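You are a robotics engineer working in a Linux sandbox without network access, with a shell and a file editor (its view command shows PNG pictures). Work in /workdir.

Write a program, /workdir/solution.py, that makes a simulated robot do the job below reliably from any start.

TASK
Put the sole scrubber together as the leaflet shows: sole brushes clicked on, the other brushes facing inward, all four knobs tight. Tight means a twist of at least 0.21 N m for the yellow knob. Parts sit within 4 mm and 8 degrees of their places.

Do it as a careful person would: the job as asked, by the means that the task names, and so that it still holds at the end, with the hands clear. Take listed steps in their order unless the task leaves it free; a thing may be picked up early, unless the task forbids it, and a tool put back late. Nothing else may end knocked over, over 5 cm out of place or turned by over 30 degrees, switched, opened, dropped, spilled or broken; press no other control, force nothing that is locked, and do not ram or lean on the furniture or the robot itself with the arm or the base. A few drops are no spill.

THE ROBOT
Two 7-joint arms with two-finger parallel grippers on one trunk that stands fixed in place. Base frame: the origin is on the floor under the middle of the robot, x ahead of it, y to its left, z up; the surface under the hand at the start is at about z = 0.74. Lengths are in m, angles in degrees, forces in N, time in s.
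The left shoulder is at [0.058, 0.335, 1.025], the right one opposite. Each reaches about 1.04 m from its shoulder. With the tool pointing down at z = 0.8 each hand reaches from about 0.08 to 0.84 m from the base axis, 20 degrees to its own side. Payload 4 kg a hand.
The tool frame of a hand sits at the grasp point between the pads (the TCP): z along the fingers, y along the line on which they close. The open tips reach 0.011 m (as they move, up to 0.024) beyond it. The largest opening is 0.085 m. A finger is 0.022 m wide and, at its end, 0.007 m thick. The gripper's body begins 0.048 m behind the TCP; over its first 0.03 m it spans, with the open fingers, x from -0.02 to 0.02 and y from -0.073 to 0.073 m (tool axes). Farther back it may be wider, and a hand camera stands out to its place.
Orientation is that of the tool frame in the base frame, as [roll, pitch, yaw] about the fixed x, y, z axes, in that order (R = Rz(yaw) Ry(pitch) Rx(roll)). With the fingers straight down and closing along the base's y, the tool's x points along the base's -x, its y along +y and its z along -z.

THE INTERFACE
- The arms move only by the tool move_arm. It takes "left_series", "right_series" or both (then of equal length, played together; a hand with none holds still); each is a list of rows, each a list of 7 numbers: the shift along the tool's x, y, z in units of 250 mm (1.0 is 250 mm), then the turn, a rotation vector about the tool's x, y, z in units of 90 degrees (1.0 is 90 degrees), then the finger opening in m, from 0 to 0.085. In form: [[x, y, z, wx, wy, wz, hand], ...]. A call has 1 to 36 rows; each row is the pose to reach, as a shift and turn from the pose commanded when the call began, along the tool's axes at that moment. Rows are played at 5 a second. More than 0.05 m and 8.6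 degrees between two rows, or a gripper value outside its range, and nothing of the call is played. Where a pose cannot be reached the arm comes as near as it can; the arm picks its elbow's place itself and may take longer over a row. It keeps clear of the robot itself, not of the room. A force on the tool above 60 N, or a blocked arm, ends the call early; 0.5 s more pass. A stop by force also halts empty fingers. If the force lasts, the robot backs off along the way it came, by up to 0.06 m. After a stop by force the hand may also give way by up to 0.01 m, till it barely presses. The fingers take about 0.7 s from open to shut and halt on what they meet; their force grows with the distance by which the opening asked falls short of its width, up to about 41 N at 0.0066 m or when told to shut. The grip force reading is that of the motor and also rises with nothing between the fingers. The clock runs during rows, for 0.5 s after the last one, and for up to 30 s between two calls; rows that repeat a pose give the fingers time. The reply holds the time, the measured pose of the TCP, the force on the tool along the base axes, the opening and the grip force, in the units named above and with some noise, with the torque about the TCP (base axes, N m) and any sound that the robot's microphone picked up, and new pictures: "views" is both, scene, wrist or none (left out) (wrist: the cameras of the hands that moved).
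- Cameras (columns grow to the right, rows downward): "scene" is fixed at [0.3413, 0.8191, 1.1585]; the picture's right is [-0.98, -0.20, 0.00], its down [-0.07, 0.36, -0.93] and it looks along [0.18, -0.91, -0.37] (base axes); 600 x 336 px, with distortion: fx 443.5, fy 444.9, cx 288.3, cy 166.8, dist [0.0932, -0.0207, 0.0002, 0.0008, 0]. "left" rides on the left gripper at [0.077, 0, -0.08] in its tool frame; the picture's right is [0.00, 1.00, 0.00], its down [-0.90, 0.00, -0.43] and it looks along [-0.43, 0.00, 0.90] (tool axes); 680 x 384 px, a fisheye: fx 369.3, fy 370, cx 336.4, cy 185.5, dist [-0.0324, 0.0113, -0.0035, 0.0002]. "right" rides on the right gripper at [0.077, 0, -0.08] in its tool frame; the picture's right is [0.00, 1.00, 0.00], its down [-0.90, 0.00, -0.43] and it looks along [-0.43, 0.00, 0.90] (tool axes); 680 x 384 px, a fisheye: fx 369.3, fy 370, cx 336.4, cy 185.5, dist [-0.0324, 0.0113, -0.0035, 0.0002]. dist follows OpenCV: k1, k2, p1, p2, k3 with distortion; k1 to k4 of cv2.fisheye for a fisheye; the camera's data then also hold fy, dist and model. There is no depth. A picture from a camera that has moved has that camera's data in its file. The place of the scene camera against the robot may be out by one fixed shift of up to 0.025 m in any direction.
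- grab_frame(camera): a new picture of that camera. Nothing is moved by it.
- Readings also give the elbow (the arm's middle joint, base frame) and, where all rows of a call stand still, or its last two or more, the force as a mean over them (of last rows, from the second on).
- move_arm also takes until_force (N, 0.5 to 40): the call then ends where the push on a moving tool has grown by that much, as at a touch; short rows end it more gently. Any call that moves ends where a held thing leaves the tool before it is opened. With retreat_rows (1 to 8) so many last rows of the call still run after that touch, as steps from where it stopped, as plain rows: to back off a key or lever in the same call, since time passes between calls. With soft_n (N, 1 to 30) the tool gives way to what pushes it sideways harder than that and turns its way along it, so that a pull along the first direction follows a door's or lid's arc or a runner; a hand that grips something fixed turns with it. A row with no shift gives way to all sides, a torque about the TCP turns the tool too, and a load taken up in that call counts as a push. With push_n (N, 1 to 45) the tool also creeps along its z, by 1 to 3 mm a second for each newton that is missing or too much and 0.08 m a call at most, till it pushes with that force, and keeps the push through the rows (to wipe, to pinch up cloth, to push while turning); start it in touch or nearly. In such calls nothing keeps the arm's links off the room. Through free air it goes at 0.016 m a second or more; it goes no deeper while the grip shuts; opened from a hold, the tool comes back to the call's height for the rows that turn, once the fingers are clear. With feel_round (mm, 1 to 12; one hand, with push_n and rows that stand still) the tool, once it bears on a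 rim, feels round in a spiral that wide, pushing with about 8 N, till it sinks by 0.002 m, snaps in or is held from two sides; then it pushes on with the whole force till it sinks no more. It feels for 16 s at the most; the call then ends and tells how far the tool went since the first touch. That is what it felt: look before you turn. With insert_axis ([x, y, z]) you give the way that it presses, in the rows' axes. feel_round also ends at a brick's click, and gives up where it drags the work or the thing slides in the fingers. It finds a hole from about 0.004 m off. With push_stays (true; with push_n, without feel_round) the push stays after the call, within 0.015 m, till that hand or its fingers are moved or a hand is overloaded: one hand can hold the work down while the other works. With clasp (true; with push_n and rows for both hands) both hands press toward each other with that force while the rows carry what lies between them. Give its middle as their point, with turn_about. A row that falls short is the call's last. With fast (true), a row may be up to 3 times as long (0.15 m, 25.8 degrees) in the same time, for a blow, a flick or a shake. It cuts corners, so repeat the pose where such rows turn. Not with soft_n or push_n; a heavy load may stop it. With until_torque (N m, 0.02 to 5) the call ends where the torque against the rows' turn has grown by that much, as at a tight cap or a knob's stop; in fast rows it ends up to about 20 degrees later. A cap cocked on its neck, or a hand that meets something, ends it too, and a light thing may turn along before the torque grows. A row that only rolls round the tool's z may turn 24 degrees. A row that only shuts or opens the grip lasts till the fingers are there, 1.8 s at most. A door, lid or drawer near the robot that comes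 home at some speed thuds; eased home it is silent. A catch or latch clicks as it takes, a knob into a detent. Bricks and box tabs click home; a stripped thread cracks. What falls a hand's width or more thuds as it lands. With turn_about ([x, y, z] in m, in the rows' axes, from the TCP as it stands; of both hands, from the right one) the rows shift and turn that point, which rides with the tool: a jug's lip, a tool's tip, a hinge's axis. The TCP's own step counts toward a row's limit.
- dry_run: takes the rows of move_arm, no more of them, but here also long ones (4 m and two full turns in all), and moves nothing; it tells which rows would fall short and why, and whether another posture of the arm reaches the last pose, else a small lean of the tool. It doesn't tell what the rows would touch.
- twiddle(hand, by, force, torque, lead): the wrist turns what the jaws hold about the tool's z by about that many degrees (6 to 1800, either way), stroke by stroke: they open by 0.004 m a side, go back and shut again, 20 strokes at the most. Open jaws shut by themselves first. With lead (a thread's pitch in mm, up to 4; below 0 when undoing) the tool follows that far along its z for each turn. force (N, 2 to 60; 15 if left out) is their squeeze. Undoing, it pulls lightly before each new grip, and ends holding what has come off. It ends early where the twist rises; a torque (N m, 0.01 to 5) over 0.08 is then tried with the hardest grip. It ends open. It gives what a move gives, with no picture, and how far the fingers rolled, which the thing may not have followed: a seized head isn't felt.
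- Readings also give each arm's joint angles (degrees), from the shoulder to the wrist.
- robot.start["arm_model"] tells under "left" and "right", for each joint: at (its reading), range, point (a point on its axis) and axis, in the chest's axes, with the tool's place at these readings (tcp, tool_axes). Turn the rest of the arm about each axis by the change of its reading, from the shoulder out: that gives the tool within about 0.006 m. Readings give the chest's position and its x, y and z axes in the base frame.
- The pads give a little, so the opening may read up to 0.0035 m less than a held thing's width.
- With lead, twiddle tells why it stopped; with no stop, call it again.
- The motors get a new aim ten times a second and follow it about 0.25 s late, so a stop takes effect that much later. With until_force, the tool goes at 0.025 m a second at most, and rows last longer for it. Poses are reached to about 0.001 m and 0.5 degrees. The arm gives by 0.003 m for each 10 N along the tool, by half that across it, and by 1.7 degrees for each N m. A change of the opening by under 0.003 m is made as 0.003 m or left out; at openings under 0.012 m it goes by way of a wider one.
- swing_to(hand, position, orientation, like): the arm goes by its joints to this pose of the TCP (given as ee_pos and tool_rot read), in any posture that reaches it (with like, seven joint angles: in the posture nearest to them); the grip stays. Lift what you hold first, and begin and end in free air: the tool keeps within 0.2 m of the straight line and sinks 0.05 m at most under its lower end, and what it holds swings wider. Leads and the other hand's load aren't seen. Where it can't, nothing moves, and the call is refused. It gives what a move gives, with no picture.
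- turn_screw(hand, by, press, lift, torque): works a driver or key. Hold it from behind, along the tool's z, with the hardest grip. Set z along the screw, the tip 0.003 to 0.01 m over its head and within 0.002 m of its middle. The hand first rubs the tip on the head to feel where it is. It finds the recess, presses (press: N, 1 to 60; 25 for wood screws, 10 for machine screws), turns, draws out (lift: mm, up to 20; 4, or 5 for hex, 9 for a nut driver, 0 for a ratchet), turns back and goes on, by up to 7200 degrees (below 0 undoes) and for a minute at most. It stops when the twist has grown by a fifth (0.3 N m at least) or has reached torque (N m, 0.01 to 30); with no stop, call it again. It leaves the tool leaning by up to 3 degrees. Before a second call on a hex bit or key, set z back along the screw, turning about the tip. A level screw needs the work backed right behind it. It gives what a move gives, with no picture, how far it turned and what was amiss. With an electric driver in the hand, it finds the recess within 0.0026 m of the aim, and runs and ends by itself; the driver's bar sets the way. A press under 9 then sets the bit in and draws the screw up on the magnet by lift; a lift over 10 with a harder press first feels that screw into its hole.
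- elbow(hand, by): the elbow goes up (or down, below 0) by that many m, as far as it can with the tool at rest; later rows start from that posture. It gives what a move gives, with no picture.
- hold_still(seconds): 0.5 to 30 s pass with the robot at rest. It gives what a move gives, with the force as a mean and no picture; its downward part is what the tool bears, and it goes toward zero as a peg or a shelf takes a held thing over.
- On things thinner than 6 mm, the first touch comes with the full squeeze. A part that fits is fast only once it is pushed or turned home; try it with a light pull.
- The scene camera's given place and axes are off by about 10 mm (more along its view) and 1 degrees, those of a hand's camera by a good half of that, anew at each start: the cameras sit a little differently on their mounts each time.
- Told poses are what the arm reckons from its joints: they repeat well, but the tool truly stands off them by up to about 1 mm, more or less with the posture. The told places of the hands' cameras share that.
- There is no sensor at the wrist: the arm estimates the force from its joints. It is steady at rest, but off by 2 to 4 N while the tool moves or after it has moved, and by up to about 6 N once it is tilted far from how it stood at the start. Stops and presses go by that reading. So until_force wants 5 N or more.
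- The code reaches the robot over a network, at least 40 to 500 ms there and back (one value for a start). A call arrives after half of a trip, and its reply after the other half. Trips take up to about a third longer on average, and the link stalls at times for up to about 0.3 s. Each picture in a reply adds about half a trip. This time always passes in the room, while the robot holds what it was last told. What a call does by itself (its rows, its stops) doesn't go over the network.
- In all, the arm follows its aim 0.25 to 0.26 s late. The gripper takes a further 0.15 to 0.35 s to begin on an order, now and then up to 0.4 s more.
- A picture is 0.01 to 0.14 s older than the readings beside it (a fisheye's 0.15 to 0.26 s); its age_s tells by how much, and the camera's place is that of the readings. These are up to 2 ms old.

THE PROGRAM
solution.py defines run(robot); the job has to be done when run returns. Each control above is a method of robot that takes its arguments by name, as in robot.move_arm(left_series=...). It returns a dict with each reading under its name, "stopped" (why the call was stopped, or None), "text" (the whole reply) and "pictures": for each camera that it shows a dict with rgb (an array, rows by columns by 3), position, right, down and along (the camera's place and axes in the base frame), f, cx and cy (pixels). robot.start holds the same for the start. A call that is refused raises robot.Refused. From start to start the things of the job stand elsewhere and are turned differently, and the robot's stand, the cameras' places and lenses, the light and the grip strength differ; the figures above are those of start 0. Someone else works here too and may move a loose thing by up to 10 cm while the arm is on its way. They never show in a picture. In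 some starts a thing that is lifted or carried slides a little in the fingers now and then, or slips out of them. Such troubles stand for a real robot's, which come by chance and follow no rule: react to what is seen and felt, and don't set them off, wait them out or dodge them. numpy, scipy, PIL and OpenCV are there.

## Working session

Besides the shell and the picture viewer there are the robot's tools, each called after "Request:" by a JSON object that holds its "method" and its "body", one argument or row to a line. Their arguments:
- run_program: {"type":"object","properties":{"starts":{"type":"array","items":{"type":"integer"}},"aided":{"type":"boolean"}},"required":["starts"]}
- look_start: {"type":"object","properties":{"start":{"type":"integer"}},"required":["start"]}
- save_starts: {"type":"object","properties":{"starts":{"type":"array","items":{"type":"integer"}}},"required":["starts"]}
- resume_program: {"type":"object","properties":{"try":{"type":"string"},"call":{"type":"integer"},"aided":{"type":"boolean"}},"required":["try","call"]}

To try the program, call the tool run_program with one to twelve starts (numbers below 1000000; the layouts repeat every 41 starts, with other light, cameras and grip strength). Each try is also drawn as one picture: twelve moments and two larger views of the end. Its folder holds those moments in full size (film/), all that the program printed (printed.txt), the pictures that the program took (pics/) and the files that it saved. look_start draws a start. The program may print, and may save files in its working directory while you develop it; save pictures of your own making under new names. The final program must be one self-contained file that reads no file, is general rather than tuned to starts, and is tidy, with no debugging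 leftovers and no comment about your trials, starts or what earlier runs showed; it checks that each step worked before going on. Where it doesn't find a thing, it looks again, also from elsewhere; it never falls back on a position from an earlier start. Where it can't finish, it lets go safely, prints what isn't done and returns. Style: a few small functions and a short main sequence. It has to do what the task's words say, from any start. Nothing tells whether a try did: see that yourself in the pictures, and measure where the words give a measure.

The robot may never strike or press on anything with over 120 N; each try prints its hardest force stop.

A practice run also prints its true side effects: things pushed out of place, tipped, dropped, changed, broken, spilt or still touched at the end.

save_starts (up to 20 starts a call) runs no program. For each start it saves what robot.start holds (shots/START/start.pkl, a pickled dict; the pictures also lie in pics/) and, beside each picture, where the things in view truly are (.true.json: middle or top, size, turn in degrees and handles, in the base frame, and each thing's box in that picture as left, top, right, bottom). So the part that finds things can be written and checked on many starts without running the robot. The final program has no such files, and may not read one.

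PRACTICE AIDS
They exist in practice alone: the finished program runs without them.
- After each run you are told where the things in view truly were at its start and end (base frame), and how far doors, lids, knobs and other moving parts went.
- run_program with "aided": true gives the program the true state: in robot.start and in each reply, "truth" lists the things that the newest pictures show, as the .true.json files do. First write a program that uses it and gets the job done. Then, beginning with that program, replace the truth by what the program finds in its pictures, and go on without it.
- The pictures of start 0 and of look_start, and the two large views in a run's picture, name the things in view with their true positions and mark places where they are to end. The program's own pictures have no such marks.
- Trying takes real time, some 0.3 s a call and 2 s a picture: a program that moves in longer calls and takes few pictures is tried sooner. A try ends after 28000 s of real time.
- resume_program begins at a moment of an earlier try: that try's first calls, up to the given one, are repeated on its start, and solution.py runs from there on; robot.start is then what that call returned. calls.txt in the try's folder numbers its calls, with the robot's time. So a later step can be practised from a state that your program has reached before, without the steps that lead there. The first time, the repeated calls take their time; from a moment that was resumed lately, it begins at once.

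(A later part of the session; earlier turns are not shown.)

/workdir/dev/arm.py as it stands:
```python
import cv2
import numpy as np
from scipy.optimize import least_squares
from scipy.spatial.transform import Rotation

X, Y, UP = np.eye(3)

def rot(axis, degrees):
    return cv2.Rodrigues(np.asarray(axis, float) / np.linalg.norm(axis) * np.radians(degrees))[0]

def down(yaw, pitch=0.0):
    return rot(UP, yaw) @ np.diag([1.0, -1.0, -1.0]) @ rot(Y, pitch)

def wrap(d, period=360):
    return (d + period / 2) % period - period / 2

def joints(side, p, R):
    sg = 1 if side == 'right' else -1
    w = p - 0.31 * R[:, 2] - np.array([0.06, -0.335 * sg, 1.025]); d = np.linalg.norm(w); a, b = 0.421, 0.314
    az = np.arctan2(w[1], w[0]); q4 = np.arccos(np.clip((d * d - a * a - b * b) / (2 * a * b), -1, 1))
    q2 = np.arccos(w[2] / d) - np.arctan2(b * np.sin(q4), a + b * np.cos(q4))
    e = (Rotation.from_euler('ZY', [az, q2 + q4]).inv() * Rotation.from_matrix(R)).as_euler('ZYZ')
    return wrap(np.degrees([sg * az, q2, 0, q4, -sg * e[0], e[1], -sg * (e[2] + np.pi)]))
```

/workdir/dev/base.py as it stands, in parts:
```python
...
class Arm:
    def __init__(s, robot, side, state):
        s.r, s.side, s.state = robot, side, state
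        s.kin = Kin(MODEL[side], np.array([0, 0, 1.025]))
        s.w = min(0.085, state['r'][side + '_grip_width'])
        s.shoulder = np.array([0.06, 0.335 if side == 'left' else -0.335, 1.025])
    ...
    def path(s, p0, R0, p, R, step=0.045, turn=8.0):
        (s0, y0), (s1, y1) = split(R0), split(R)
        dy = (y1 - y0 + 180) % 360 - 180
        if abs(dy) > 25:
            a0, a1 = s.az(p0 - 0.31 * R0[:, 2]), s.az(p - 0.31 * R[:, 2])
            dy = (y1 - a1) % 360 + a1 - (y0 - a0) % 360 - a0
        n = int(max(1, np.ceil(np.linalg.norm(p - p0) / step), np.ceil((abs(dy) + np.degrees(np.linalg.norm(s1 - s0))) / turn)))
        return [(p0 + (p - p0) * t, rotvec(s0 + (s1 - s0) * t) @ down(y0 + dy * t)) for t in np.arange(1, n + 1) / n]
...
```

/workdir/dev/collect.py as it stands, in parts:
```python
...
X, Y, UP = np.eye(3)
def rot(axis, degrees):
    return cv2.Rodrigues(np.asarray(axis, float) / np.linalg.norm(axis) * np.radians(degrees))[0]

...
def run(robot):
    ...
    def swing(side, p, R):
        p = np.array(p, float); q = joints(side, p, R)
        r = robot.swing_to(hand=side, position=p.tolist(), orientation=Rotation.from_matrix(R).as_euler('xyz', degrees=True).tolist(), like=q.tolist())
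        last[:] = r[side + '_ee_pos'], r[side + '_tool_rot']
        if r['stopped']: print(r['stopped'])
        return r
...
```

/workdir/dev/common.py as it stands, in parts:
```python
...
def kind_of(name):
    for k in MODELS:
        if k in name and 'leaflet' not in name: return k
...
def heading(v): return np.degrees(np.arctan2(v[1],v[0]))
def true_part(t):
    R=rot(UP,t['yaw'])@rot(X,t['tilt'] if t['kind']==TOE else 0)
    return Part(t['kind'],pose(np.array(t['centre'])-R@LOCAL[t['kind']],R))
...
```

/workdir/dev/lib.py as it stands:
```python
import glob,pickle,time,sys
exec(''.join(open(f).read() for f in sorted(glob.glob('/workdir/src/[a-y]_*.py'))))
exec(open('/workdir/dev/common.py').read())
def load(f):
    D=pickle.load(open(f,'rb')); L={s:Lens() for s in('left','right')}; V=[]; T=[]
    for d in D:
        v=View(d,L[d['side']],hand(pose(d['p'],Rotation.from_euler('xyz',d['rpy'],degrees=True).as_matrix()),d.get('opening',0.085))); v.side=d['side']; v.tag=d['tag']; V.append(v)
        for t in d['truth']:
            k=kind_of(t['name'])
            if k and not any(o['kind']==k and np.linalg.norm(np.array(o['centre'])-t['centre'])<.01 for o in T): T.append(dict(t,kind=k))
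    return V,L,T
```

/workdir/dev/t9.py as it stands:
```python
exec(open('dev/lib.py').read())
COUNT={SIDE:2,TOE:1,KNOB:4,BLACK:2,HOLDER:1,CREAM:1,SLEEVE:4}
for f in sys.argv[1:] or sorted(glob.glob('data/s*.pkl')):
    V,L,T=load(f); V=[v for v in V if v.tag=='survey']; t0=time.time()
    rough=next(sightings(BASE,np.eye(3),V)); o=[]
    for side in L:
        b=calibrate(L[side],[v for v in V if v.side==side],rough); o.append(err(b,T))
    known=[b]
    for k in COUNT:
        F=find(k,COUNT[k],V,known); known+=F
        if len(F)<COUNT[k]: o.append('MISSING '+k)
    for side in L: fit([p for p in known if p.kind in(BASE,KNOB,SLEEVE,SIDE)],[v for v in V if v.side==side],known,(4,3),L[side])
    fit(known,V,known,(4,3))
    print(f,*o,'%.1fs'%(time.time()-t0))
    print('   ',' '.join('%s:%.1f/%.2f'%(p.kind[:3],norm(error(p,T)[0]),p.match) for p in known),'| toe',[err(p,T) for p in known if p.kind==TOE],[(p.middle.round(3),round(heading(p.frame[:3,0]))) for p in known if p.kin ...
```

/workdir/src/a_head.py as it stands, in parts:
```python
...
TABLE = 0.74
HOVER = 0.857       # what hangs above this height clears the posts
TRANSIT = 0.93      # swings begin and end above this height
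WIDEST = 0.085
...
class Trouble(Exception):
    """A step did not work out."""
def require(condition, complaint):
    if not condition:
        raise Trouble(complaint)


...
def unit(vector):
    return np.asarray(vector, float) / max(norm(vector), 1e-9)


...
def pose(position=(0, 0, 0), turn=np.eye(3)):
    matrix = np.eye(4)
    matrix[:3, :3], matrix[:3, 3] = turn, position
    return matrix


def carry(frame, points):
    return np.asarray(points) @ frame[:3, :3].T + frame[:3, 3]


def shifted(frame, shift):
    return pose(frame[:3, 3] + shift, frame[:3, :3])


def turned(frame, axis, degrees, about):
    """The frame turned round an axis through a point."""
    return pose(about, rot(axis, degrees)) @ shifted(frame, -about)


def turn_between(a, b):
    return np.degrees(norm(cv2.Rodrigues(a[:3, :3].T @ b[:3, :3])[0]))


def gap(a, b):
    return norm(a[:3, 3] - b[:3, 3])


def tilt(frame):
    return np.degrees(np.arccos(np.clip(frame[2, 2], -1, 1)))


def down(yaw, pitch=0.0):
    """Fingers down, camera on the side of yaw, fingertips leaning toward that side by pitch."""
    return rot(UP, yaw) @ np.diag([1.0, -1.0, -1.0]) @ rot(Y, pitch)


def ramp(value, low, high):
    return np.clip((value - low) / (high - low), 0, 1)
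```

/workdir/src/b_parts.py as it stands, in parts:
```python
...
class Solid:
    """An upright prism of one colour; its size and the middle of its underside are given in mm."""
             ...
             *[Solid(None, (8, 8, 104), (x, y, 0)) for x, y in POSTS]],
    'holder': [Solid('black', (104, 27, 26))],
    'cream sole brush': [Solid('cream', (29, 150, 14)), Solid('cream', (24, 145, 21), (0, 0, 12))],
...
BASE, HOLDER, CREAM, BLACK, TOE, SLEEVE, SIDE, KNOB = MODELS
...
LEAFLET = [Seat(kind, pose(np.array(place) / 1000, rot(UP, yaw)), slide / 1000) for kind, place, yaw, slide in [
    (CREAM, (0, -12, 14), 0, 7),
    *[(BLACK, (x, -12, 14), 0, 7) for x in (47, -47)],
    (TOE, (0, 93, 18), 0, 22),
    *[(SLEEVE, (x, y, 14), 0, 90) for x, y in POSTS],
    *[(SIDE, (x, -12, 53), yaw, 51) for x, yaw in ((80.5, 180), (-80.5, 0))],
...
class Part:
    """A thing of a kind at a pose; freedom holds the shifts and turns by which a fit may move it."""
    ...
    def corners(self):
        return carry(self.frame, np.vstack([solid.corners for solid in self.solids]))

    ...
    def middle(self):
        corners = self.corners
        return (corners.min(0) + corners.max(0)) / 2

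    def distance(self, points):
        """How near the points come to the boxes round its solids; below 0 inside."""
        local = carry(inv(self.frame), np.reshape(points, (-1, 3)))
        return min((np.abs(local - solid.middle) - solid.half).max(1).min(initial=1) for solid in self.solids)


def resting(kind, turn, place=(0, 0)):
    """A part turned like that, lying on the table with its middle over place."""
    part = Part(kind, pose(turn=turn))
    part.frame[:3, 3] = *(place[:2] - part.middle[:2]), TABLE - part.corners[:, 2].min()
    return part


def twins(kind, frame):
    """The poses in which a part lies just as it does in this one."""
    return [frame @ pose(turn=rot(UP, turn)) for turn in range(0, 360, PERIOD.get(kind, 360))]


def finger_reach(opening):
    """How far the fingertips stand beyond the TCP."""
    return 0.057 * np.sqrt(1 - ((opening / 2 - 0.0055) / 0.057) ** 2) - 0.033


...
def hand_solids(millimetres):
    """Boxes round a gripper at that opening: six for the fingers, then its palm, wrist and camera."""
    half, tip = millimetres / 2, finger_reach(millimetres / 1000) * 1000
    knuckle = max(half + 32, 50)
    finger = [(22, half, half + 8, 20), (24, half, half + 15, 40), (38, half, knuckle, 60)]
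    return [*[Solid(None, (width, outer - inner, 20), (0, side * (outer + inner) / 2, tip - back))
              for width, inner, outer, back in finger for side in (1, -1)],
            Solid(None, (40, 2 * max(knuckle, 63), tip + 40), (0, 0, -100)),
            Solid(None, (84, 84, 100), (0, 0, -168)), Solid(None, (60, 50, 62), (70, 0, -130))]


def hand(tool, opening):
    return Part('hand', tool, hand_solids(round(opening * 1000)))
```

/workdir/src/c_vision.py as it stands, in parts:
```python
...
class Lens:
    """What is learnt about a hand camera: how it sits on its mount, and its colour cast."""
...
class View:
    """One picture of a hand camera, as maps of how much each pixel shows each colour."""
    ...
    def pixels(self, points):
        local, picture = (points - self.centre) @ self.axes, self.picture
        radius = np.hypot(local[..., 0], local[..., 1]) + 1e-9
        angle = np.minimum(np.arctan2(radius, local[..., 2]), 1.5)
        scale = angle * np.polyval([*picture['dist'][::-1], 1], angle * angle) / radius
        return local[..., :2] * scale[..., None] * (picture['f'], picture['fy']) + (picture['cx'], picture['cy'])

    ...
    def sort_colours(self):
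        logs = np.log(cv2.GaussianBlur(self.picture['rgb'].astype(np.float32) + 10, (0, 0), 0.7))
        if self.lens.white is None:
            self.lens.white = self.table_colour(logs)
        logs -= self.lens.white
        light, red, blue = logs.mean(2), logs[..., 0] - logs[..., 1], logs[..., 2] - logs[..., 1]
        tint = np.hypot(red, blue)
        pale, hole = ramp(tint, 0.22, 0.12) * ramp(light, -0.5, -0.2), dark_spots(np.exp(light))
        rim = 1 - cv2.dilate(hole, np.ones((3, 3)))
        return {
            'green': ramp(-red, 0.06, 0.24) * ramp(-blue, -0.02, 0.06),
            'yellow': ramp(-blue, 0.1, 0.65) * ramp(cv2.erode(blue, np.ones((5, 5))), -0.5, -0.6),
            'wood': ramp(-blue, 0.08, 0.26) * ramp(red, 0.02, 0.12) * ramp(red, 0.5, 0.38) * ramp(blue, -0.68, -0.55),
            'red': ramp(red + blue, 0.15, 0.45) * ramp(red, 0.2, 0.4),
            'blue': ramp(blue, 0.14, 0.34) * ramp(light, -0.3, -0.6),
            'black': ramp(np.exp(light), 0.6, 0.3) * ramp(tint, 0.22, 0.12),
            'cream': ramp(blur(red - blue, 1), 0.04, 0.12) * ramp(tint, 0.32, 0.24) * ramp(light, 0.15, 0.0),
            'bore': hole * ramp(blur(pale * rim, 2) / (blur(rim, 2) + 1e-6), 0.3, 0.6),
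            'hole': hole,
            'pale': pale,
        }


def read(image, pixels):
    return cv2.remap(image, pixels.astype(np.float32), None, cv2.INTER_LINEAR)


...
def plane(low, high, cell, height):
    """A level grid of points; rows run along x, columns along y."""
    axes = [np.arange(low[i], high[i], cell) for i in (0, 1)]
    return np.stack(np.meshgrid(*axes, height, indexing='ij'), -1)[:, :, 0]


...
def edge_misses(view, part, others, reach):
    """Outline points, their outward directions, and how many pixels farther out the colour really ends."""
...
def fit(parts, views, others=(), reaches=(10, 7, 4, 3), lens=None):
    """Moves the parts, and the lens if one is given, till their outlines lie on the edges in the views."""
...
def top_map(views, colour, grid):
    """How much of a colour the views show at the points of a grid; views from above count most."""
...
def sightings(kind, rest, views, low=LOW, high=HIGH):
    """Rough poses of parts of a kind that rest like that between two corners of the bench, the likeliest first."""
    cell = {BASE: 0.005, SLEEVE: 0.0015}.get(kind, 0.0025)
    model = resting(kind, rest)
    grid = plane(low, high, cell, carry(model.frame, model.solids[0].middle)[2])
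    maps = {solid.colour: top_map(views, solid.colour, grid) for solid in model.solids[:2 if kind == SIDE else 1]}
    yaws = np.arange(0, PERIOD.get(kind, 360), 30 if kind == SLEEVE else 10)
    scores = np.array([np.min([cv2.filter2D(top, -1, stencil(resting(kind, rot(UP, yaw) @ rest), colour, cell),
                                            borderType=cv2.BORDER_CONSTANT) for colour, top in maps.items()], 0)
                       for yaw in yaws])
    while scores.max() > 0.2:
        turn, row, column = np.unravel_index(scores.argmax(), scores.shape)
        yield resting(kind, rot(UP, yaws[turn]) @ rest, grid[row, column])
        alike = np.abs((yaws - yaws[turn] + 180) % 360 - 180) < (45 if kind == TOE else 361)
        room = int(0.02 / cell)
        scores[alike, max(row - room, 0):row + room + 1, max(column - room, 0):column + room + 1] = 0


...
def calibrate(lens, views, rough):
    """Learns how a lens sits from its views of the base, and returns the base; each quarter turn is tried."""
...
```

View /workdir/dev/a.png

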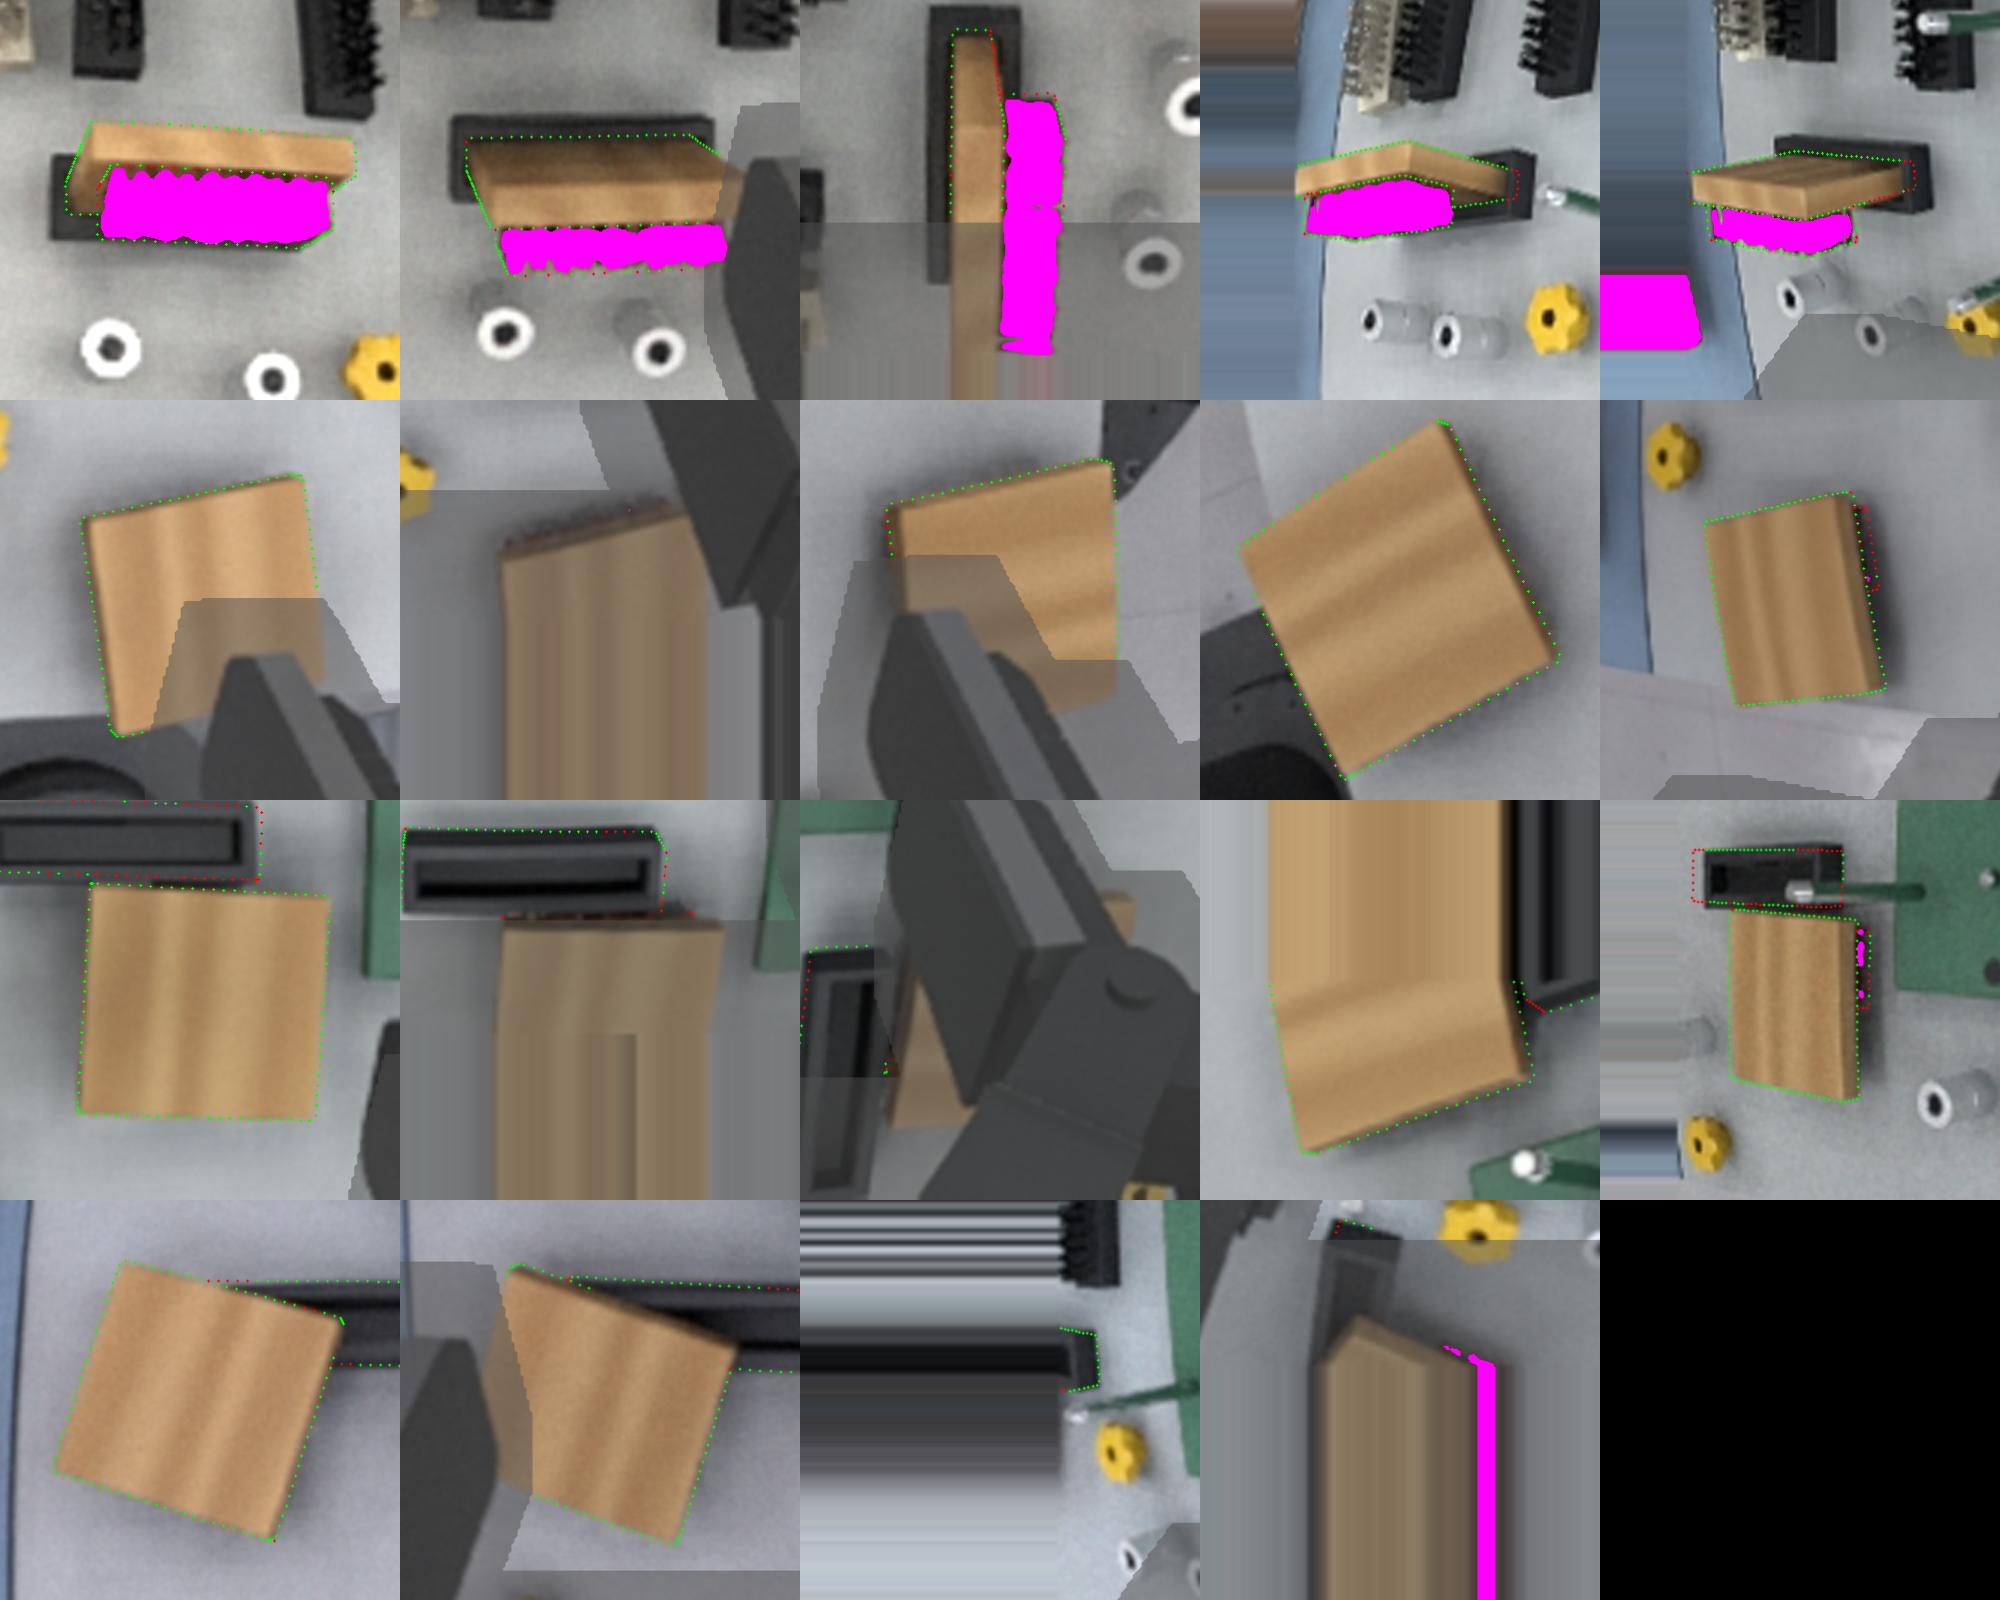

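```bash
cd /workdir && python - <<'E'
s=open('src/c_vision.py').read()
s=s.replace("""    grid = plane(low, high, cell, carry(model.frame, model.solids[0].middle)[2])
    maps = {solid.colour: top_map(views, solid.colour, grid) for solid in model.solids[:2 if kind == SIDE else 1]}
""","""    telling = model.solids[:2 if kind in (SIDE, TOE) and tilt(model.frame) < 1 else 1]
    grid = plane(low, high, cell, carry(model.frame, telling[-1].middle)[2])
    maps = {solid.colour: top_map(views, solid.colour, grid) for solid in telling}
""")
s=s.replace("'red': ramp(red + blue, 0.15, 0.45) * ramp(red, 0.2, 0.4),","'red': ramp(red + blue, 0.08, 0.35) * ramp(red, 0.08, 0.25),")
open('src/c_vision.py','w').write(s)
E
cat > dev/t10.py <<'E'
exec(open('dev/lib.py').read())
H={'1':(.515,.264),'13':(.563,.165),'14':(.614,.316),'23':(.615,.164),'3':(.564,.215),'41':(.513,.215),'57':(.516,.265),'7':(.563,.166),'9':(.564,.114)}
S=[]
for n,hp in H.items():
    V,L,T=load(f'data/s{n}.pkl'); A=V; V=[v for v in V if v.tag=='survey']
    rough=next(sightings(BASE,np.eye(3),V))
    for side in L: b=calibrate(L[side],[v for v in V if v.side==side],rough)
    toe=[true_part(t) for t in T if t['kind']==TOE][0]; fit([toe],V)
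    flip=Part(TOE,toe.frame@turned(np.eye(4),Y,180,np.array([0,0,.0425]))); 
    def red(p): 
        br=carry(p.frame,p.solids[1].skin)[None]; return np.array([read(v.colours['red'],v.pixels(br)).mean() for v in V])*1000
    print(n,round(tilt(toe.frame)),red(toe).round(0),red(flip).round(0))
    S.append((A,[true_part(t) for t in T],hp))
for size in [(104,27,26),(104,27,20),(104,27,16),(102,26,20),(102,24,20),(104,25,18),(100,24,20),(102,26,18),(102,26,22)]:
    MODELS[HOLDER][0]=Solid('black',size); m=[]
    for V,P,hp in S:
        h=resting(HOLDER,rot(UP,90),np.array(hp)); fit([h],V,P); M=np.concatenate([edge_misses(v,h,P,3)[2] for v in V]); m.append([h.match,np.nanmedian(M),np.nanmedian(abs(M))])
    print(size,np.mean(m,0))
E
python dev/t10.py
```

```text
1 90 [0. 0. 0. 0. 0. 0. 0. 0.] [0. 0. 0. 0. 0. 0. 0. 0.]
13 94 [ 0.  0.  0.  0. 32. 50.  0.  0.] [0. 0. 0. 0. 0. 0. 0. 0.]
14 91 [ 0.  0.  0.  0.  0.  0.  0. 37.] [0. 0. 0. 0. 0. 0. 0. 1.]
23 43 [ 60. 330.  51.   0.  28. 172.   0.  31.] [ 0.  0.  0.  0.  6. 19.  0.  0.]
3 91 [0. 0. 0. 0. 0. 1. 0. 0.] [0. 0. 0. 0. 0. 0. 0. 0.]
41 91 [ 0.  9.  3.  0. 45.  8.  2.  0.] [0. 0. 0. 0. 0. 0. 0. 0.]
57 91 [  0.   0.   1.   0. 136.  26.   0.  26.] [0. 0. 0. 0. 0. 0. 0. 0.]
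7 66 [  0.   0.  34.   6. 321. 299.  38. 110.] [0. 0. 0. 0. 0. 0. 0. 0.]
9 90 [ 0. 20.  0.  0. 20. 14.  4.  0.] [0. 0. 0. 0. 0. 0. 0. 0.]
(104, 27, 26) [0.6017 0.623  1.2061]
(104, 27, 20) [0.6434 0.8774 1.0903]
(104, 27, 16) [0.5833 1.0147 1.156 ]
(102, 26, 20) [0.5933 1.0118 1.1295]
(102, 24, 20) [0.5205 1.0393 1.1656]
(104, 25, 18) [0.5441 0.8515 1.0293]
(100, 24, 20) [0.492  1.168  1.2866]
(102, 26, 18) [0.5581 1.0413 1.1455]
(102, 26, 22) [0.6099 0.9654 1.1765]
```

```bash
cd /workdir && python - <<'E'
s=open('src/b_parts.py').read()
a=s.index('    half, tip = millimetres / 2'); b=s.index('def hand(tool')
s=s[:a]+'''    half, tip = millimetres / 2, finger_reach(millimetres / 1000) * 1000
    knuckle = max(half + 32, 50)
    finger = [(22, half + 8, tip - 20, tip), (24, half + 15, tip - 40, tip - 20), (38, knuckle, -48, tip - 40)]
    return [*[Solid(None, (width, outer - half, front - back), (0, side * (outer + half) / 2, back))
              for width, outer, back, front in finger for side in (1, -1)],
            Solid(None, (40, 2 * max(knuckle, 60), 120), (0, 0, -168)),
            Solid(None, (84, 84, 180), (0, 0, -248)), Solid(None, (60, 50, 62), (70, 0, -130))]


'''+s[b:]
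s=s.replace("Solid('black', (104, 27, 26))","Solid('black', (108, 30, 20))")
s+='''# ---------------------------------------------------------------- grips

Grip = namedtuple('Grip', 'frame width opening cost')      # frame: the tool's pose in the part's frame

# The yaw of a pinch, the width between its pads, how high its fingertips end, and where it may take hold (mm).
PINCHES = {CREAM: (90, 28, 3, [(0, 0), (0, 12), (0, -12)]),
           TOE: (0, 32, 55, [(0, -9.5), (22, -9.5), (-22, -9.5)]),
           SLEEVE: (0, 20, 21, [(0, 0)]),
           SIDE: (90, 50, 12, [(0, 0), (0, 15), (0, -15)]),
           KNOB: (0, 29, 6, [(0, 0)])}
PINCHES[BLACK] = PINCHES[CREAM]
TOE_BACK = 0.007      # from the middle of the toe brush's plate to its back


@lru_cache(maxsize=None)
def pinches(kind):
    """Grips from the top of a part, upright or leaning round the line on which the fingers close."""
    yaw, width, lowest, places = PINCHES[kind]
    grips, skin = [], Part(kind, np.eye(4)).skin
    for flip, pitch, (rank, place) in product((0, 180), (0, 10, -10, 20, -20, 30, -30, 42, -42), enumerate(places)):
        turn = down(yaw + flip, pitch)
        pad = np.array([*place, lowest + np.abs(turn[2]) @ (11, 0, 10)]) / 1000
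        frame = pose(pad - turn[:, 2] * (finger_reach(width / 1000) - 0.01), turn)
        if Part('hand', frame, hand_solids(width)[6:]).distance(skin) > 0.004:
            grips.append(Grip(frame, width / 1000, width / 1000 + 0.016, abs(pitch) / 30 + 0.3 * bool(rank)))
    return grips


def spans():
    """Grips on the back of the toe brush, across its whole length, which the fingers only just span."""
    return [Grip(pose((x, TOE_BACK - 0.009 + finger_reach(WIDEST), 0.0425), rot(X, -90) @ down(yaw)),
                 WIDEST, WIDEST, 1 + abs(x) * 25) for x in (0, 0.016, -0.016, 0.03, -0.03) for yaw in (0, 180)]


'''
open('src/b_parts.py','w').write(s)
E
cat > src/d_arm.py <<'E'
# ---------------------------------------------------------------- the arms

class Arm:
    UPPER, FORE, HAND, STRETCH = 0.421, 0.314, 0.31, 0.722

    def __init__(self, robot, side):
        self.robot, self.side, self.sign = robot, side, 1 if side == 'left' else -1
        self.shoulder = np.array([0.06, 0.335 * self.sign, 1.025])
        self.lens, self.opening, self.parked, self.heard = Lens(), WIDEST, False, ''
        self.part = self.grip = self.hold = None      # what it holds, by which grip, and how that lies in the tool
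        self.note(robot.start)

    def note(self, reply):
        turn = Rotation.from_euler('xyz', reply[self.side + '_tool_rot'], degrees=True).as_matrix()
        self.tool, self.width = pose(reply[self.side + '_ee_pos'], turn), reply[self.side + '_grip_width']
        self.heard += ' '.join(line for line in reply['text'].splitlines() if line.startswith('heard'))
        if self.part:
            self.part.frame = self.tool @ self.hold

    def call(self, control, **arguments):
        """Runs a control and returns why it stopped early, if it did."""
        try:
            reply = getattr(self.robot, control)(**arguments)
        except self.robot.Refused as refusal:
            raise Trouble(f'{control} was refused: {refusal}') from refusal
        self.parked = False
        self.note(reply)
        return reply['stopped']

    def wrist(self, tool):
        return tool[:3, 3] - self.HAND * tool[:3, 2] - self.shoulder

    def joints(self, tool):
        """The joint angles for a pose, with the elbow up."""
        x, y, z = wrist = self.wrist(tool)
        a, b, c = self.UPPER, self.FORE, norm(wrist)
        bearing, elbow = np.arctan2(y, x), np.arccos(np.clip((c * c - a * a - b * b) / (2 * a * b), -1, 1))
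        lean = np.arccos(z / c) - np.arctan2(b * np.sin(elbow), a + b * np.cos(elbow))
        rest = (rot(UP, np.degrees(bearing)) @ rot(Y, np.degrees(lean + elbow))).T @ tool[:3, :3]
        return np.degrees([-self.sign * bearing, lean, 0, elbow, self.sign * np.arctan2(rest[1, 2], rest[0, 2]),
                           np.arccos(np.clip(rest[2, 2], -1, 1)), self.sign * np.arctan2(-rest[2, 1], rest[2, 0])])

    def strain(self, tool):
        """Near 0 for an easy pose, 1 at the edge of what the arm can do, and infinite beyond."""
        if norm(self.wrist(tool)) > self.STRETCH:
            return np.inf
        elbow, roll, bend, twist = np.abs(self.joints(tool)[3:])
        room = min(elbow - 21, 140 - elbow, 150 - roll, bend - 15, 112 - bend, (165 - twist) / 2)
        return 1 / (1 + room / 10) if room > 0 else np.inf

    def gripper(self):
        return hand(self.tool, self.width)

    def look(self):
        return View(self.robot.grab_frame(camera=self.side)['pictures'][self.side], self.lens, self.gripper())

    def follow(self, poses, **options):
        """Plays poses of the tool as rows."""
        steps = inv(self.tool) @ np.array(poses)
        turns = Rotation.from_matrix(steps[:, :3, :3]).as_rotvec(degrees=True)
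        rows = np.c_[steps[:, :3, 3] / 0.25, turns / 90, np.full(len(steps), self.opening)]
        return self.call('move_arm', **{self.side + '_series': rows.tolist()}, **options)

    def line(self, goal, stride):
        count = int(min(34, max(gap(self.tool, goal) / stride, turn_between(self.tool, goal) / 6))) + 1
        turn = cv2.Rodrigues(self.tool[:3, :3].T @ goal[:3, :3])[0]
        return [pose(self.tool[:3, 3] * (1 - share) + goal[:3, 3] * share,
                     self.tool[:3, :3] @ cv2.Rodrigues(turn * share)[0])
                for share in np.arange(1, count + 1) / count] + [goal]

    def move(self, goal, stride=0.025):
        """Goes straight to a pose through free air."""
        stopped = self.follow(self.line(goal, stride))
        require(not stopped and gap(self.tool, goal) < 0.01, f'the {self.side} arm did not get there: {stopped}')

    def feel(self, goal, force=6):
        """Goes slowly toward a pose, and tells whether it touched something on the way."""
        return bool(self.follow(self.line(goal, 0.004), until_force=force))

    def press(self, force, **options):
        """Pushes straight down."""
        return self.follow([self.tool] * 4, push_n=force, insert_axis=(-self.tool[2, :3]).tolist(), **options)

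    def fingers(self, opening):
        self.opening = float(np.clip(opening, 0, WIDEST))
        self.follow([self.tool])

    def swing(self, tool):
        angles = Rotation.from_matrix(tool[:3, :3]).as_euler('xyz', degrees=True)
        stopped = self.call('swing_to', hand=self.side, position=tool[:3, 3].tolist(), orientation=angles.tolist(),
                            like=self.joints(tool).tolist())
        require(not stopped, f'the swing of the {self.side} arm was stopped: {stopped}')

    def above(self, tool, height):
        """The pose raised till all that the hand carries is that high, and drawn in if the arm needs it."""
        things = [hand(tool, self.width)] + ([Part(self.part.kind, tool @ self.hold)] if self.part else [])
        tool = shifted(tool, UP * max(height - min(thing.corners[:, 2].min() for thing in things), 0))
        wrist = self.wrist(tool)
        excess = norm(wrist[:2]) - np.sqrt((self.STRETCH - 0.0005) ** 2 - wrist[2] ** 2)
        return shifted(tool, -unit(wrist * (1, 1, 0)) * max(excess, 0))

    def rise(self):
        for height in (HOVER, TRANSIT):
            goal = self.above(self.tool, height)
            if goal[2, 3] - self.tool[2, 3] > 0.005:
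                self.move(goal)

    def travel(self, tool):
        """Goes up, and over to a pose high above the given one."""
        self.rise()
        self.swing(self.above(tool, TRANSIT))
        self.check_hold()

    def park(self):
        if not self.parked:
            self.travel(pose((0.36, 0.5 * self.sign, 1.1), down(30 * self.sign)))
            self.parked = True

    def grasp(self, part, grip):
        self.fingers(grip.width - 0.012)
        self.part, self.grip, self.hold = part, grip, inv(grip.frame)
        self.check_hold()

    def check_hold(self):
        if self.part and not -0.004 < self.width - self.grip.width < 0.003:
            kind, self.part = self.part.kind, None
            raise Trouble(f'the {kind} is not in the fingers as it should be')

    def let_go(self, room=0.009):
        self.part = None
        self.fingers(self.width + room)


E
cat > src/e_plan.py <<'E'
# ---------------------------------------------------------------- planning

Way = namedtuple('Way', 'cost arm grip frame')      # an arm has a grip on a part that is at a frame


def cheapest(choices):
    return min((choice for choice in choices if choice[0] < np.inf), key=lambda choice: choice[0], default=None)


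def points_near(place, things):
    """Points on the things that a hand at that place could meet."""
    points = np.vstack([np.zeros((0, 3))] + [thing.skin for thing in things])
    return points[norm(points - place, axis=1) < 0.2]


def crowding(gripper, points):
    """A cost that grows as the gripper nears the points, and is infinite where it meets them or the table."""
    room = min(gripper.distance(points), 0.02)
    return 0.008 / (room + 0.004) if room > 0.001 and gripper.corners[:, 2].min() > TABLE else np.inf


def ways(arms, kind, frame, grips, things, closer=0.0):
    """The best way for each arm and grip to hold a part at the frame, and to lift it clear, among the things."""
    points, found = points_near(frame[:3, 3], things), []
    rise = UP * (HOVER - Part(kind, frame).corners[:, 2].min())
    for arm, grip in product(arms, grips):
        best = Way(np.inf, arm, grip, None)
        for twin in twins(kind, frame):
            tool = twin @ grip.frame
            cost = grip.cost + arm.strain(shifted(tool, rise))
            if cost < best.cost and arm.strain(tool) < np.inf:
                cost += crowding(hand(tool, grip.opening - closer), points)
                best = cheapest([best, Way(cost, arm, grip, twin)]) or best
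        if best.cost < np.inf:
            found.append(best)
    return sorted(found, key=lambda way: way.cost)


def seat_ways(arms, seat, base, things):
    """The ways to put a part into its seat; a knob has to be held from straight above."""
    grips = [grip for grip in pinches(seat.kind) if seat.kind != KNOB or tilt(grip.frame) > 179]
    return ways(arms, seat.kind, base @ seat.frame, grips, things, closer=0.007)


def pick_ways(arms, part, things):
    lying = part.kind == TOE and tilt(part.frame) > 55
    others = [thing for thing in things if thing is not part]
    return ways(arms, part.kind, part.frame, pinches(part.kind) + (spans() if lying else []), others)


def same_hand(picks, puts):
    """The cheapest pair of a pick and a put by one arm with one grip."""
    pairs = ((pick.cost + put.cost, pick, put) for pick, put in product(picks, puts)
             if pick.arm is put.arm and pick.grip is put.grip)
    return cheapest(pairs)


def meeting(giver, given, taker, taken):
    """The cost and the pose of a part in mid-air where one arm can take it from the other by these grips."""
    first, second = given[:3, 2], taken[:3, 2]
    across, below = unit(first - second), unit(first + second)
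    choices = []
    for yaw, lean, x in product((0, 20, -20), (0, 20, 40), (0.5, 0.56)):
        turn = rot(UP, yaw) @ rot(Y, -lean) @ np.c_[-Y * giver.sign, -UP, X * giver.sign]
        frame = pose((x, 0, 0.99), turn @ np.c_[across, below, np.cross(across, below)].T)
        cost = giver.strain(frame @ given) + taker.strain(frame @ taken) + taker.strain(backed(frame @ taken, 0.13))
        choices.append((cost, frame))
    return cheapest(choices) or (np.inf, None)


def two_hands(picks, puts):
    """The cheapest pair of a pick by one arm and a put by the other, with room for both hands on the part."""
    best = None
    for pick, put in sorted(product(picks, puts), key=lambda pair: pair[0].cost + pair[1].cost):
        cost = pick.cost + put.cost
        if pick.arm is not put.arm and (not best or cost < best[0]) and pick.grip.frame[:3, 2] @ put.grip.frame[:3, 2] < 0.6:
            room = hand(put.grip.frame, put.grip.opening).distance(hand(pick.grip.frame, pick.grip.opening).skin)
            if room > 0.008:
                cost += 0.02 / room + meeting(pick.arm, pick.grip.frame, put.arm, put.grip.frame)[0]
                best = cheapest([best or (np.inf,), (cost, pick, put)])
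    return best


def within_reach(arms, base):
    """Whether the arms can get at the seats that are hardest to reach, with the base at that pose."""
    return all(seat_ways(arms, seat, base, []) for seat in reversed(LEAFLET) if seat.kind in (KNOB, TOE))


def base_shift(arms, base, fixtures):
    """The shortest shift of the base that brings all its seats within reach, with some to spare."""
    for shift in sorted((np.array([x, y, 0]) / 100 for x in range(-12, 0) for y in range(-6, 7)),
                        key=lambda shift: norm(shift * (1, 1.5, 1))):
        moved = Part(BASE, shifted(base.frame, shift))
        if all(moved.distance(thing.skin) > min(0.012, base.distance(thing.skin) - 0.001) for thing in fixtures):
            if within_reach(arms, shifted(moved.frame, X * 0.008)):
                return shift
    raise Trouble('the base cannot be brought within reach')


E
python - <<'E'
s=open('/workdir/src/a_head.py').read()
s=s.replace('''def turned(frame''','''def backed(tool, distance):
    return shifted(tool, -distance * tool[:3, 2])


def turned(frame''')
open('/workdir/src/a_head.py','w').write(s)
E
cat > dev/t11.py <<'E'
exec(open('dev/lib.py').read())
sys.path.insert(0,'dev'); from truth import things as TT
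class Fake:
    start={s+k:v for s in('left','right') for k,v in(('_tool_rot',[180,0,0]),('_ee_pos',[.5,0,1]),('_grip_width',.085))}|{'text':''}
arms=[Arm(Fake,s) for s in('left','right')]
exec(open('dev/arm.py').read().replace('def down','def down0').replace('def rot','def rot0'))
tl=pose((.6,.1,.9),down(50,20))
for a in arms: print(a.joints(tl),joints(a.side,tl[:3,3],tl[:3,:3]))
for s in map(int,sys.argv[1:]) if sys.argv[1:] else range(30):
    t0=time.time(); P=[true_part(dict(t,kind=kind_of(t['name']))) for t in TT(s) if kind_of(t['name'])]
    base=[p for p in P if p.kind==BASE][0]; loose=[p for p in P if p is not base]; o=[]
    if not within_reach(arms,base.frame):
        sh=base_shift(arms,base,[]); base.frame=shifted(base.frame,sh); o.append('PULL %s inway %s'%(sh[:2],[p.kind for p in loose if base.distance(p.skin)<.015]))
    done=[]
    for seat in LEAFLET:
        th=[base]+loose+done; puts=seat_ways(arms,seat,base.frame,th)
        if not puts: o.append('NOSEAT '+seat.kind); continue
        picks={p:pick_ways(arms,p,th) for p in loose if p.kind==seat.kind}
        plans=[(*same_hand(w,puts),p) for p,w in picks.items() if same_hand(w,puts)]
        if plans:
            c,pick,put,p=cheapest(plans); o.append('%s%s%d'%(seat.kind[:2],pick.arm.side[0].upper(),180-tilt(pick.grip.frame)+.5))
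        else:
            p=list(picks)[0]
            if seat.kind==TOE:
                h=two_hands(picks[p],puts); o.append('HAND(t%d) '%tilt(p.frame)+('%s w%.3f x%.3f>%s p%d x%.3f c%.1f'%(h[1].arm.side[0],h[1].grip.width,h[1].grip.frame[0,3],h[2].arm.side[0],180-tilt(h[2].grip.frame)+.5,h[2].grip.frame[0,3],h[0]) if h else 'NONE %d %d'%(len(picks[p]),len(puts))))
            else: o.append('RELAY-%s%s'%(seat.kind[:2],[len(w) for w in picks.values()]))
        loose.remove(p); done.append(Part(seat.kind,base.frame@seat.frame))
    print(s,*o,'%.0fs'%(time.time()-t0))
E
python dev/t11.py
```

```text
Still running in the background as job /tmp/bash_jobs.1000/6b20f439101e (pid 3255).
```

```bash
J=/tmp/bash_jobs.1000/6b20f439101e; ls $J; cat $J/rc 2>/dev/null; cat $J/stdout | cut -c1-250; cat $J/stderr | tail; ps aux | grep t11 | head -3; ls -la /workdir/src
```

```text
pid
rc
stderr
stdout
waiter
0
[ 33.829   43.0794   0.      73.6433  22.454   62.9098 -94.0948] [ 33.829   43.0794   0.      73.6433  22.454   62.9098 -94.0948]
[36.8616 45.9135  0.     67.8647 -6.1152 46.8685 16.5604] [36.8616 45.9135  0.     67.8647 -6.1152 46.8685 16.5604]
0 crL0 blL0 blL0 HAND(t90) l w0.085 x-0.030>r p10 x0.024 c5.6 slL0 slR0 slR0 slL0 siR0 siR0 knL0 knR0 knR0 knL0 26s
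1 PULL [-0.05  0.01] inway [] crL0 blL0 blL0 HAND(t90) l w0.085 x-0.030>r p10 x0.024 c5.7 slL0 slR0 slL0 slR0 siR0 siR10 knL0 knR0 knL0 knR0 31s
2 crL0 blL0 blL0 HAND(t90) l w0.085 x-0.030>r p10 x0.024 c5.4 slL0 slR0 slR0 slR0 siR0 siR0 knL0 knR0 knR0 knR0 27s
3 crL0 blL0 RELAY-bl[16] HAND(t90) l w0.085 x-0.030>r p20 x0.026 c5.7 slL0 slR0 slR0 slR0 siR0 siR0 knL0 knR0 knL0 knR0 20s
4 PULL [-0.02  0.  ] inway [] crL0 blL10 blL0 HAND(t90) l w0.085 x-0.030>r p30 x0.029 c6.7 slL0 slR0 slL0 slR0 siR0 siR0 knL0 knR0 knL0 knR0 20s
5 PULL [-0.02  0.  ] inway [] crL10 blL10 RELAY-bl[2] toL30 slL0 slR10 slL0 slR0 siR0 siR10 knL0 knR0 knL0 knL0 17s
6 crL0 blL0 blL0 toR30 slL0 slR0 slL0 slR0 siR0 siR0 knL0 knR0 knR0 RELAY-kn[0] 21s
7 PULL [-0.03  0.  ] inway ['toe brush'] crL0 blL10 blL0 HAND(t65) l w0.085 x-0.030>r p20 x0.026 c5.9 slL0 slR0 slR0 slR0 siR0 siR0 knL0 knR0 knR0 knR0 22s
8 crL0 blL0 blL0 toR20 slL0 slR0 slL0 slR0 siR0 siR10 knL0 knR0 knL0 knR0 15s
9 crL10 blR10 blL20 HAND(t90) l w0.085 x-0.030>r p10 x0.024 c5.5 slR0 slR0 slR0 slL10 siR0 siR0 knR0 knR0 knL0 knR0 17s
10 PULL [-0.08  0.01] inway ['sleeve', 'sleeve', 'sleeve', 'knob'] crL10 blL10 blL0 HAND(t92) l w0.085 x-0.030>r p30 x0.029 c5.9 slL10 slR0 slL0 RELAY-sl[0] siR0 siR10 knL0 knR0 knL0 knR0 31s
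11 PULL [-0.04  0.01] inway [] crL10 blL0 blL0 toR30 slL10 slR0 slL0 slR10 siR0 RELAY-si[0] knL0 knR0 knL0 knR0 20s
12 PULL [-0.02  0.  ] inway ['knob'] crL10 blL0 blL10 toL30 slL0 slR0 slL0 slL0 siR0 siR10 knL0 knR0 RELAY-kn[32, 34] knR0 15s
13 crL10 blL10 blL10 HAND(t92) r w0.085 x0.016>l p42 x-0.031 c7.0 slR10 slR0 slL0 slR0 siR0 siR0 knL0 knR0 knR0 knR0 15s
14 PULL [-0.04 -0.01] inway ['sleeve', 'knob'] crL10 blL10 blL0 HAND(t92) l w0.085 x-0.030>r p42 x0.031 c6.4 slL0 slR10 slL0 slR30 siR0 siR10 knL0 knR0 knL0 knR0 20s
15 PULL [-0.05  0.  ] inway ['knob'] crL0 blL10 blL0 HAND(t90) l w0.085 x-0.030>r p10 x0.024 c5.4 slL10 slR0 slR0 slR0 siR0 RELAY-si[1] knL0 knR0 knL0 knR0 23s
16 crL10 blL0 blL10 HAND(t90) l w0.085 x-0.030>r p10 x0.024 c5.8 slL0 slR0 slL0 slR0 siR0 siR0 knL0 knR0 knL0 knL0 27s
17 crL10 blL0 blL0 toR10 slL0 slR0 slR0 slR0 siR10 siR0 knL0 knR0 knR0 knR0 26s
18 crL0 blL10 blL0 HAND(t90) l w0.085 x-0.030>r p10 x0.024 c5.5 slL0 slR0 slL0 slR0 siR0 RELAY-si[0] knL0 knR0 knR0 knR0 21s
19 crL10 blL10 blL10 toR30 slL10 slR0 slL0 slR0 siR0 siR0 knL0 knR0 knL0 knR0 20s
20 crL0 blL0 blL0 toR10 slL0 slR0 slL0 slL0 siR0 siL0 knL0 knR0 knR0 knR0 18s
21 crL0 blL0 RELAY-bl[16] toR0 slL0 slR0 slR0 slR10 siR0 siR10 knL0 knR0 knL0 knR0 19s
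22 crL0 blL0 blL10 toR0 slL0 slR0 slL0 slR0 siR0 siR0 knL0 knR0 knR0 knR0 21s
23 PULL [-0.04  0.  ] inway ['knob', 'knob'] crL0 blL10 blL10 HAND(t42) NONE 18 26 slL10 slR0 slR0 slL42 RELAY-si[7, 0] RELAY-si[0] knL0 knR0 knR0 RELAY-kn[0] 18s
24 crL0 blL0 blL0 HAND(t90) r w0.085 x0.030>l p10 x-0.024 c5.4 slL0 slR0 slL0 slR0 siR0 siR10 knL0 knR0 knR0 knL0 21s
25 crL0 blL0 blL0 toL20 slL0 slR0 slL0 slR0 siR0 siR0 knL0 knR0 knR0 knR0 19s
26 PULL [-0.02  0.  ] inway [] crL0 blL10 blL0 toL30 slL0 slR0 slL0 slL10 siR0 siR10 knL0 knR0 knL0 knR0 13s
27 PULL [-0.03  0.  ] inway [] crL0 blL10 blL0 HAND(t90) l w0.085 x-0.030>r p30 x0.029 c6.1 slL10 slR0 slL0 slR0 siR0 RELAY-si[16] knL0 knR0 knL0 knR0 19s
28 crL0 blL0 blL0 toL0 slL0 slR0 slL0 slR0 siR0 siR10 knL0 knR0 knL0 knL0 22s
29 crL0 blL10 blL10 HAND(t90) r w0.085 x0.030>l p42 x-0.031 c6.4 slL10 slR0 slL0 slR0 siR0 RELAY-si[0] knL0 knR0 knL0 RELAY-kn[16] 17s
agent     3289  0.0  0.0   4320  2596 ?        S    08:06   0:00 grep t11
total 52
drwxr-xr-x 2 agent agent  4096 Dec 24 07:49 .
drwxr-xr-x 9 agent agent  4096 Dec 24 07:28 ..
-rw-r--r-- 1 agent agent  2060 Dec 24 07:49 a_head.py
-rw-r--r-- 1 agent agent  7368 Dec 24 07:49 b_parts.py
-rw-r--r-- 1 agent agent 13727 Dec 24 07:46 c_vision.py
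-rw-r--r-- 1 agent agent  6393 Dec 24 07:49 d_arm.py
-rw-r--r-- 1 agent agent  4903 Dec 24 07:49 e_plan.py
```

```bash
cd /workdir
cat > dev/t12.py <<'E'
exec(open('dev/lib.py').read())
sys.path.insert(0,'dev'); from truth import things as TT
class Fake:
    start={s+k:v for s in('left','right') for k,v in(('_tool_rot',[180,0,0]),('_ee_pos',[.5,0,1]),('_grip_width',.085))}|{'text':''}
arms=[Arm(Fake,s) for s in('left','right')]
for s in range(30):
    P=[true_part(dict(t,kind=kind_of(t['name']))) for t in TT(s) if kind_of(t['name'])]
    for p in P:
        if p.kind==BASE or p.middle[0]<.68: continue
        free=pick_ways(arms,p,[])
        if len(free)>12 and p.kind!=SIDE and p.middle[0]<.78: continue
        w=pick_ways(arms,p,P)
        if len(w)<4:
            best=min(norm(a.wrist(t@g.frame)) for a in arms for g in pinches(p.kind) for t in twins(p.kind,p.frame))
            print(s,p.kind,p.middle.round(3),'long axis',round(heading(p.frame[:3,1])),'free',len(free),'ways',len(w),'min wrist %.3f'%best,'near',[(q.kind[:5],round(q.distance(p.skin)*1000)) for q in P if q is not p and q.distance(p.skin)<.035])
E
time python dev/t12.py
```

```text
11 side brush [ 0.805 -0.356  0.76 ] long axis -89 free 0 ways 0 min wrist 0.747 near []
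23 side brush [ 0.818 -0.366  0.76 ] long axis -74 free 0 ways 0 min wrist 0.719 near [('side ', 33)]
real	0m6.006s
user	0m5.832s
sys	0m0.180s
```

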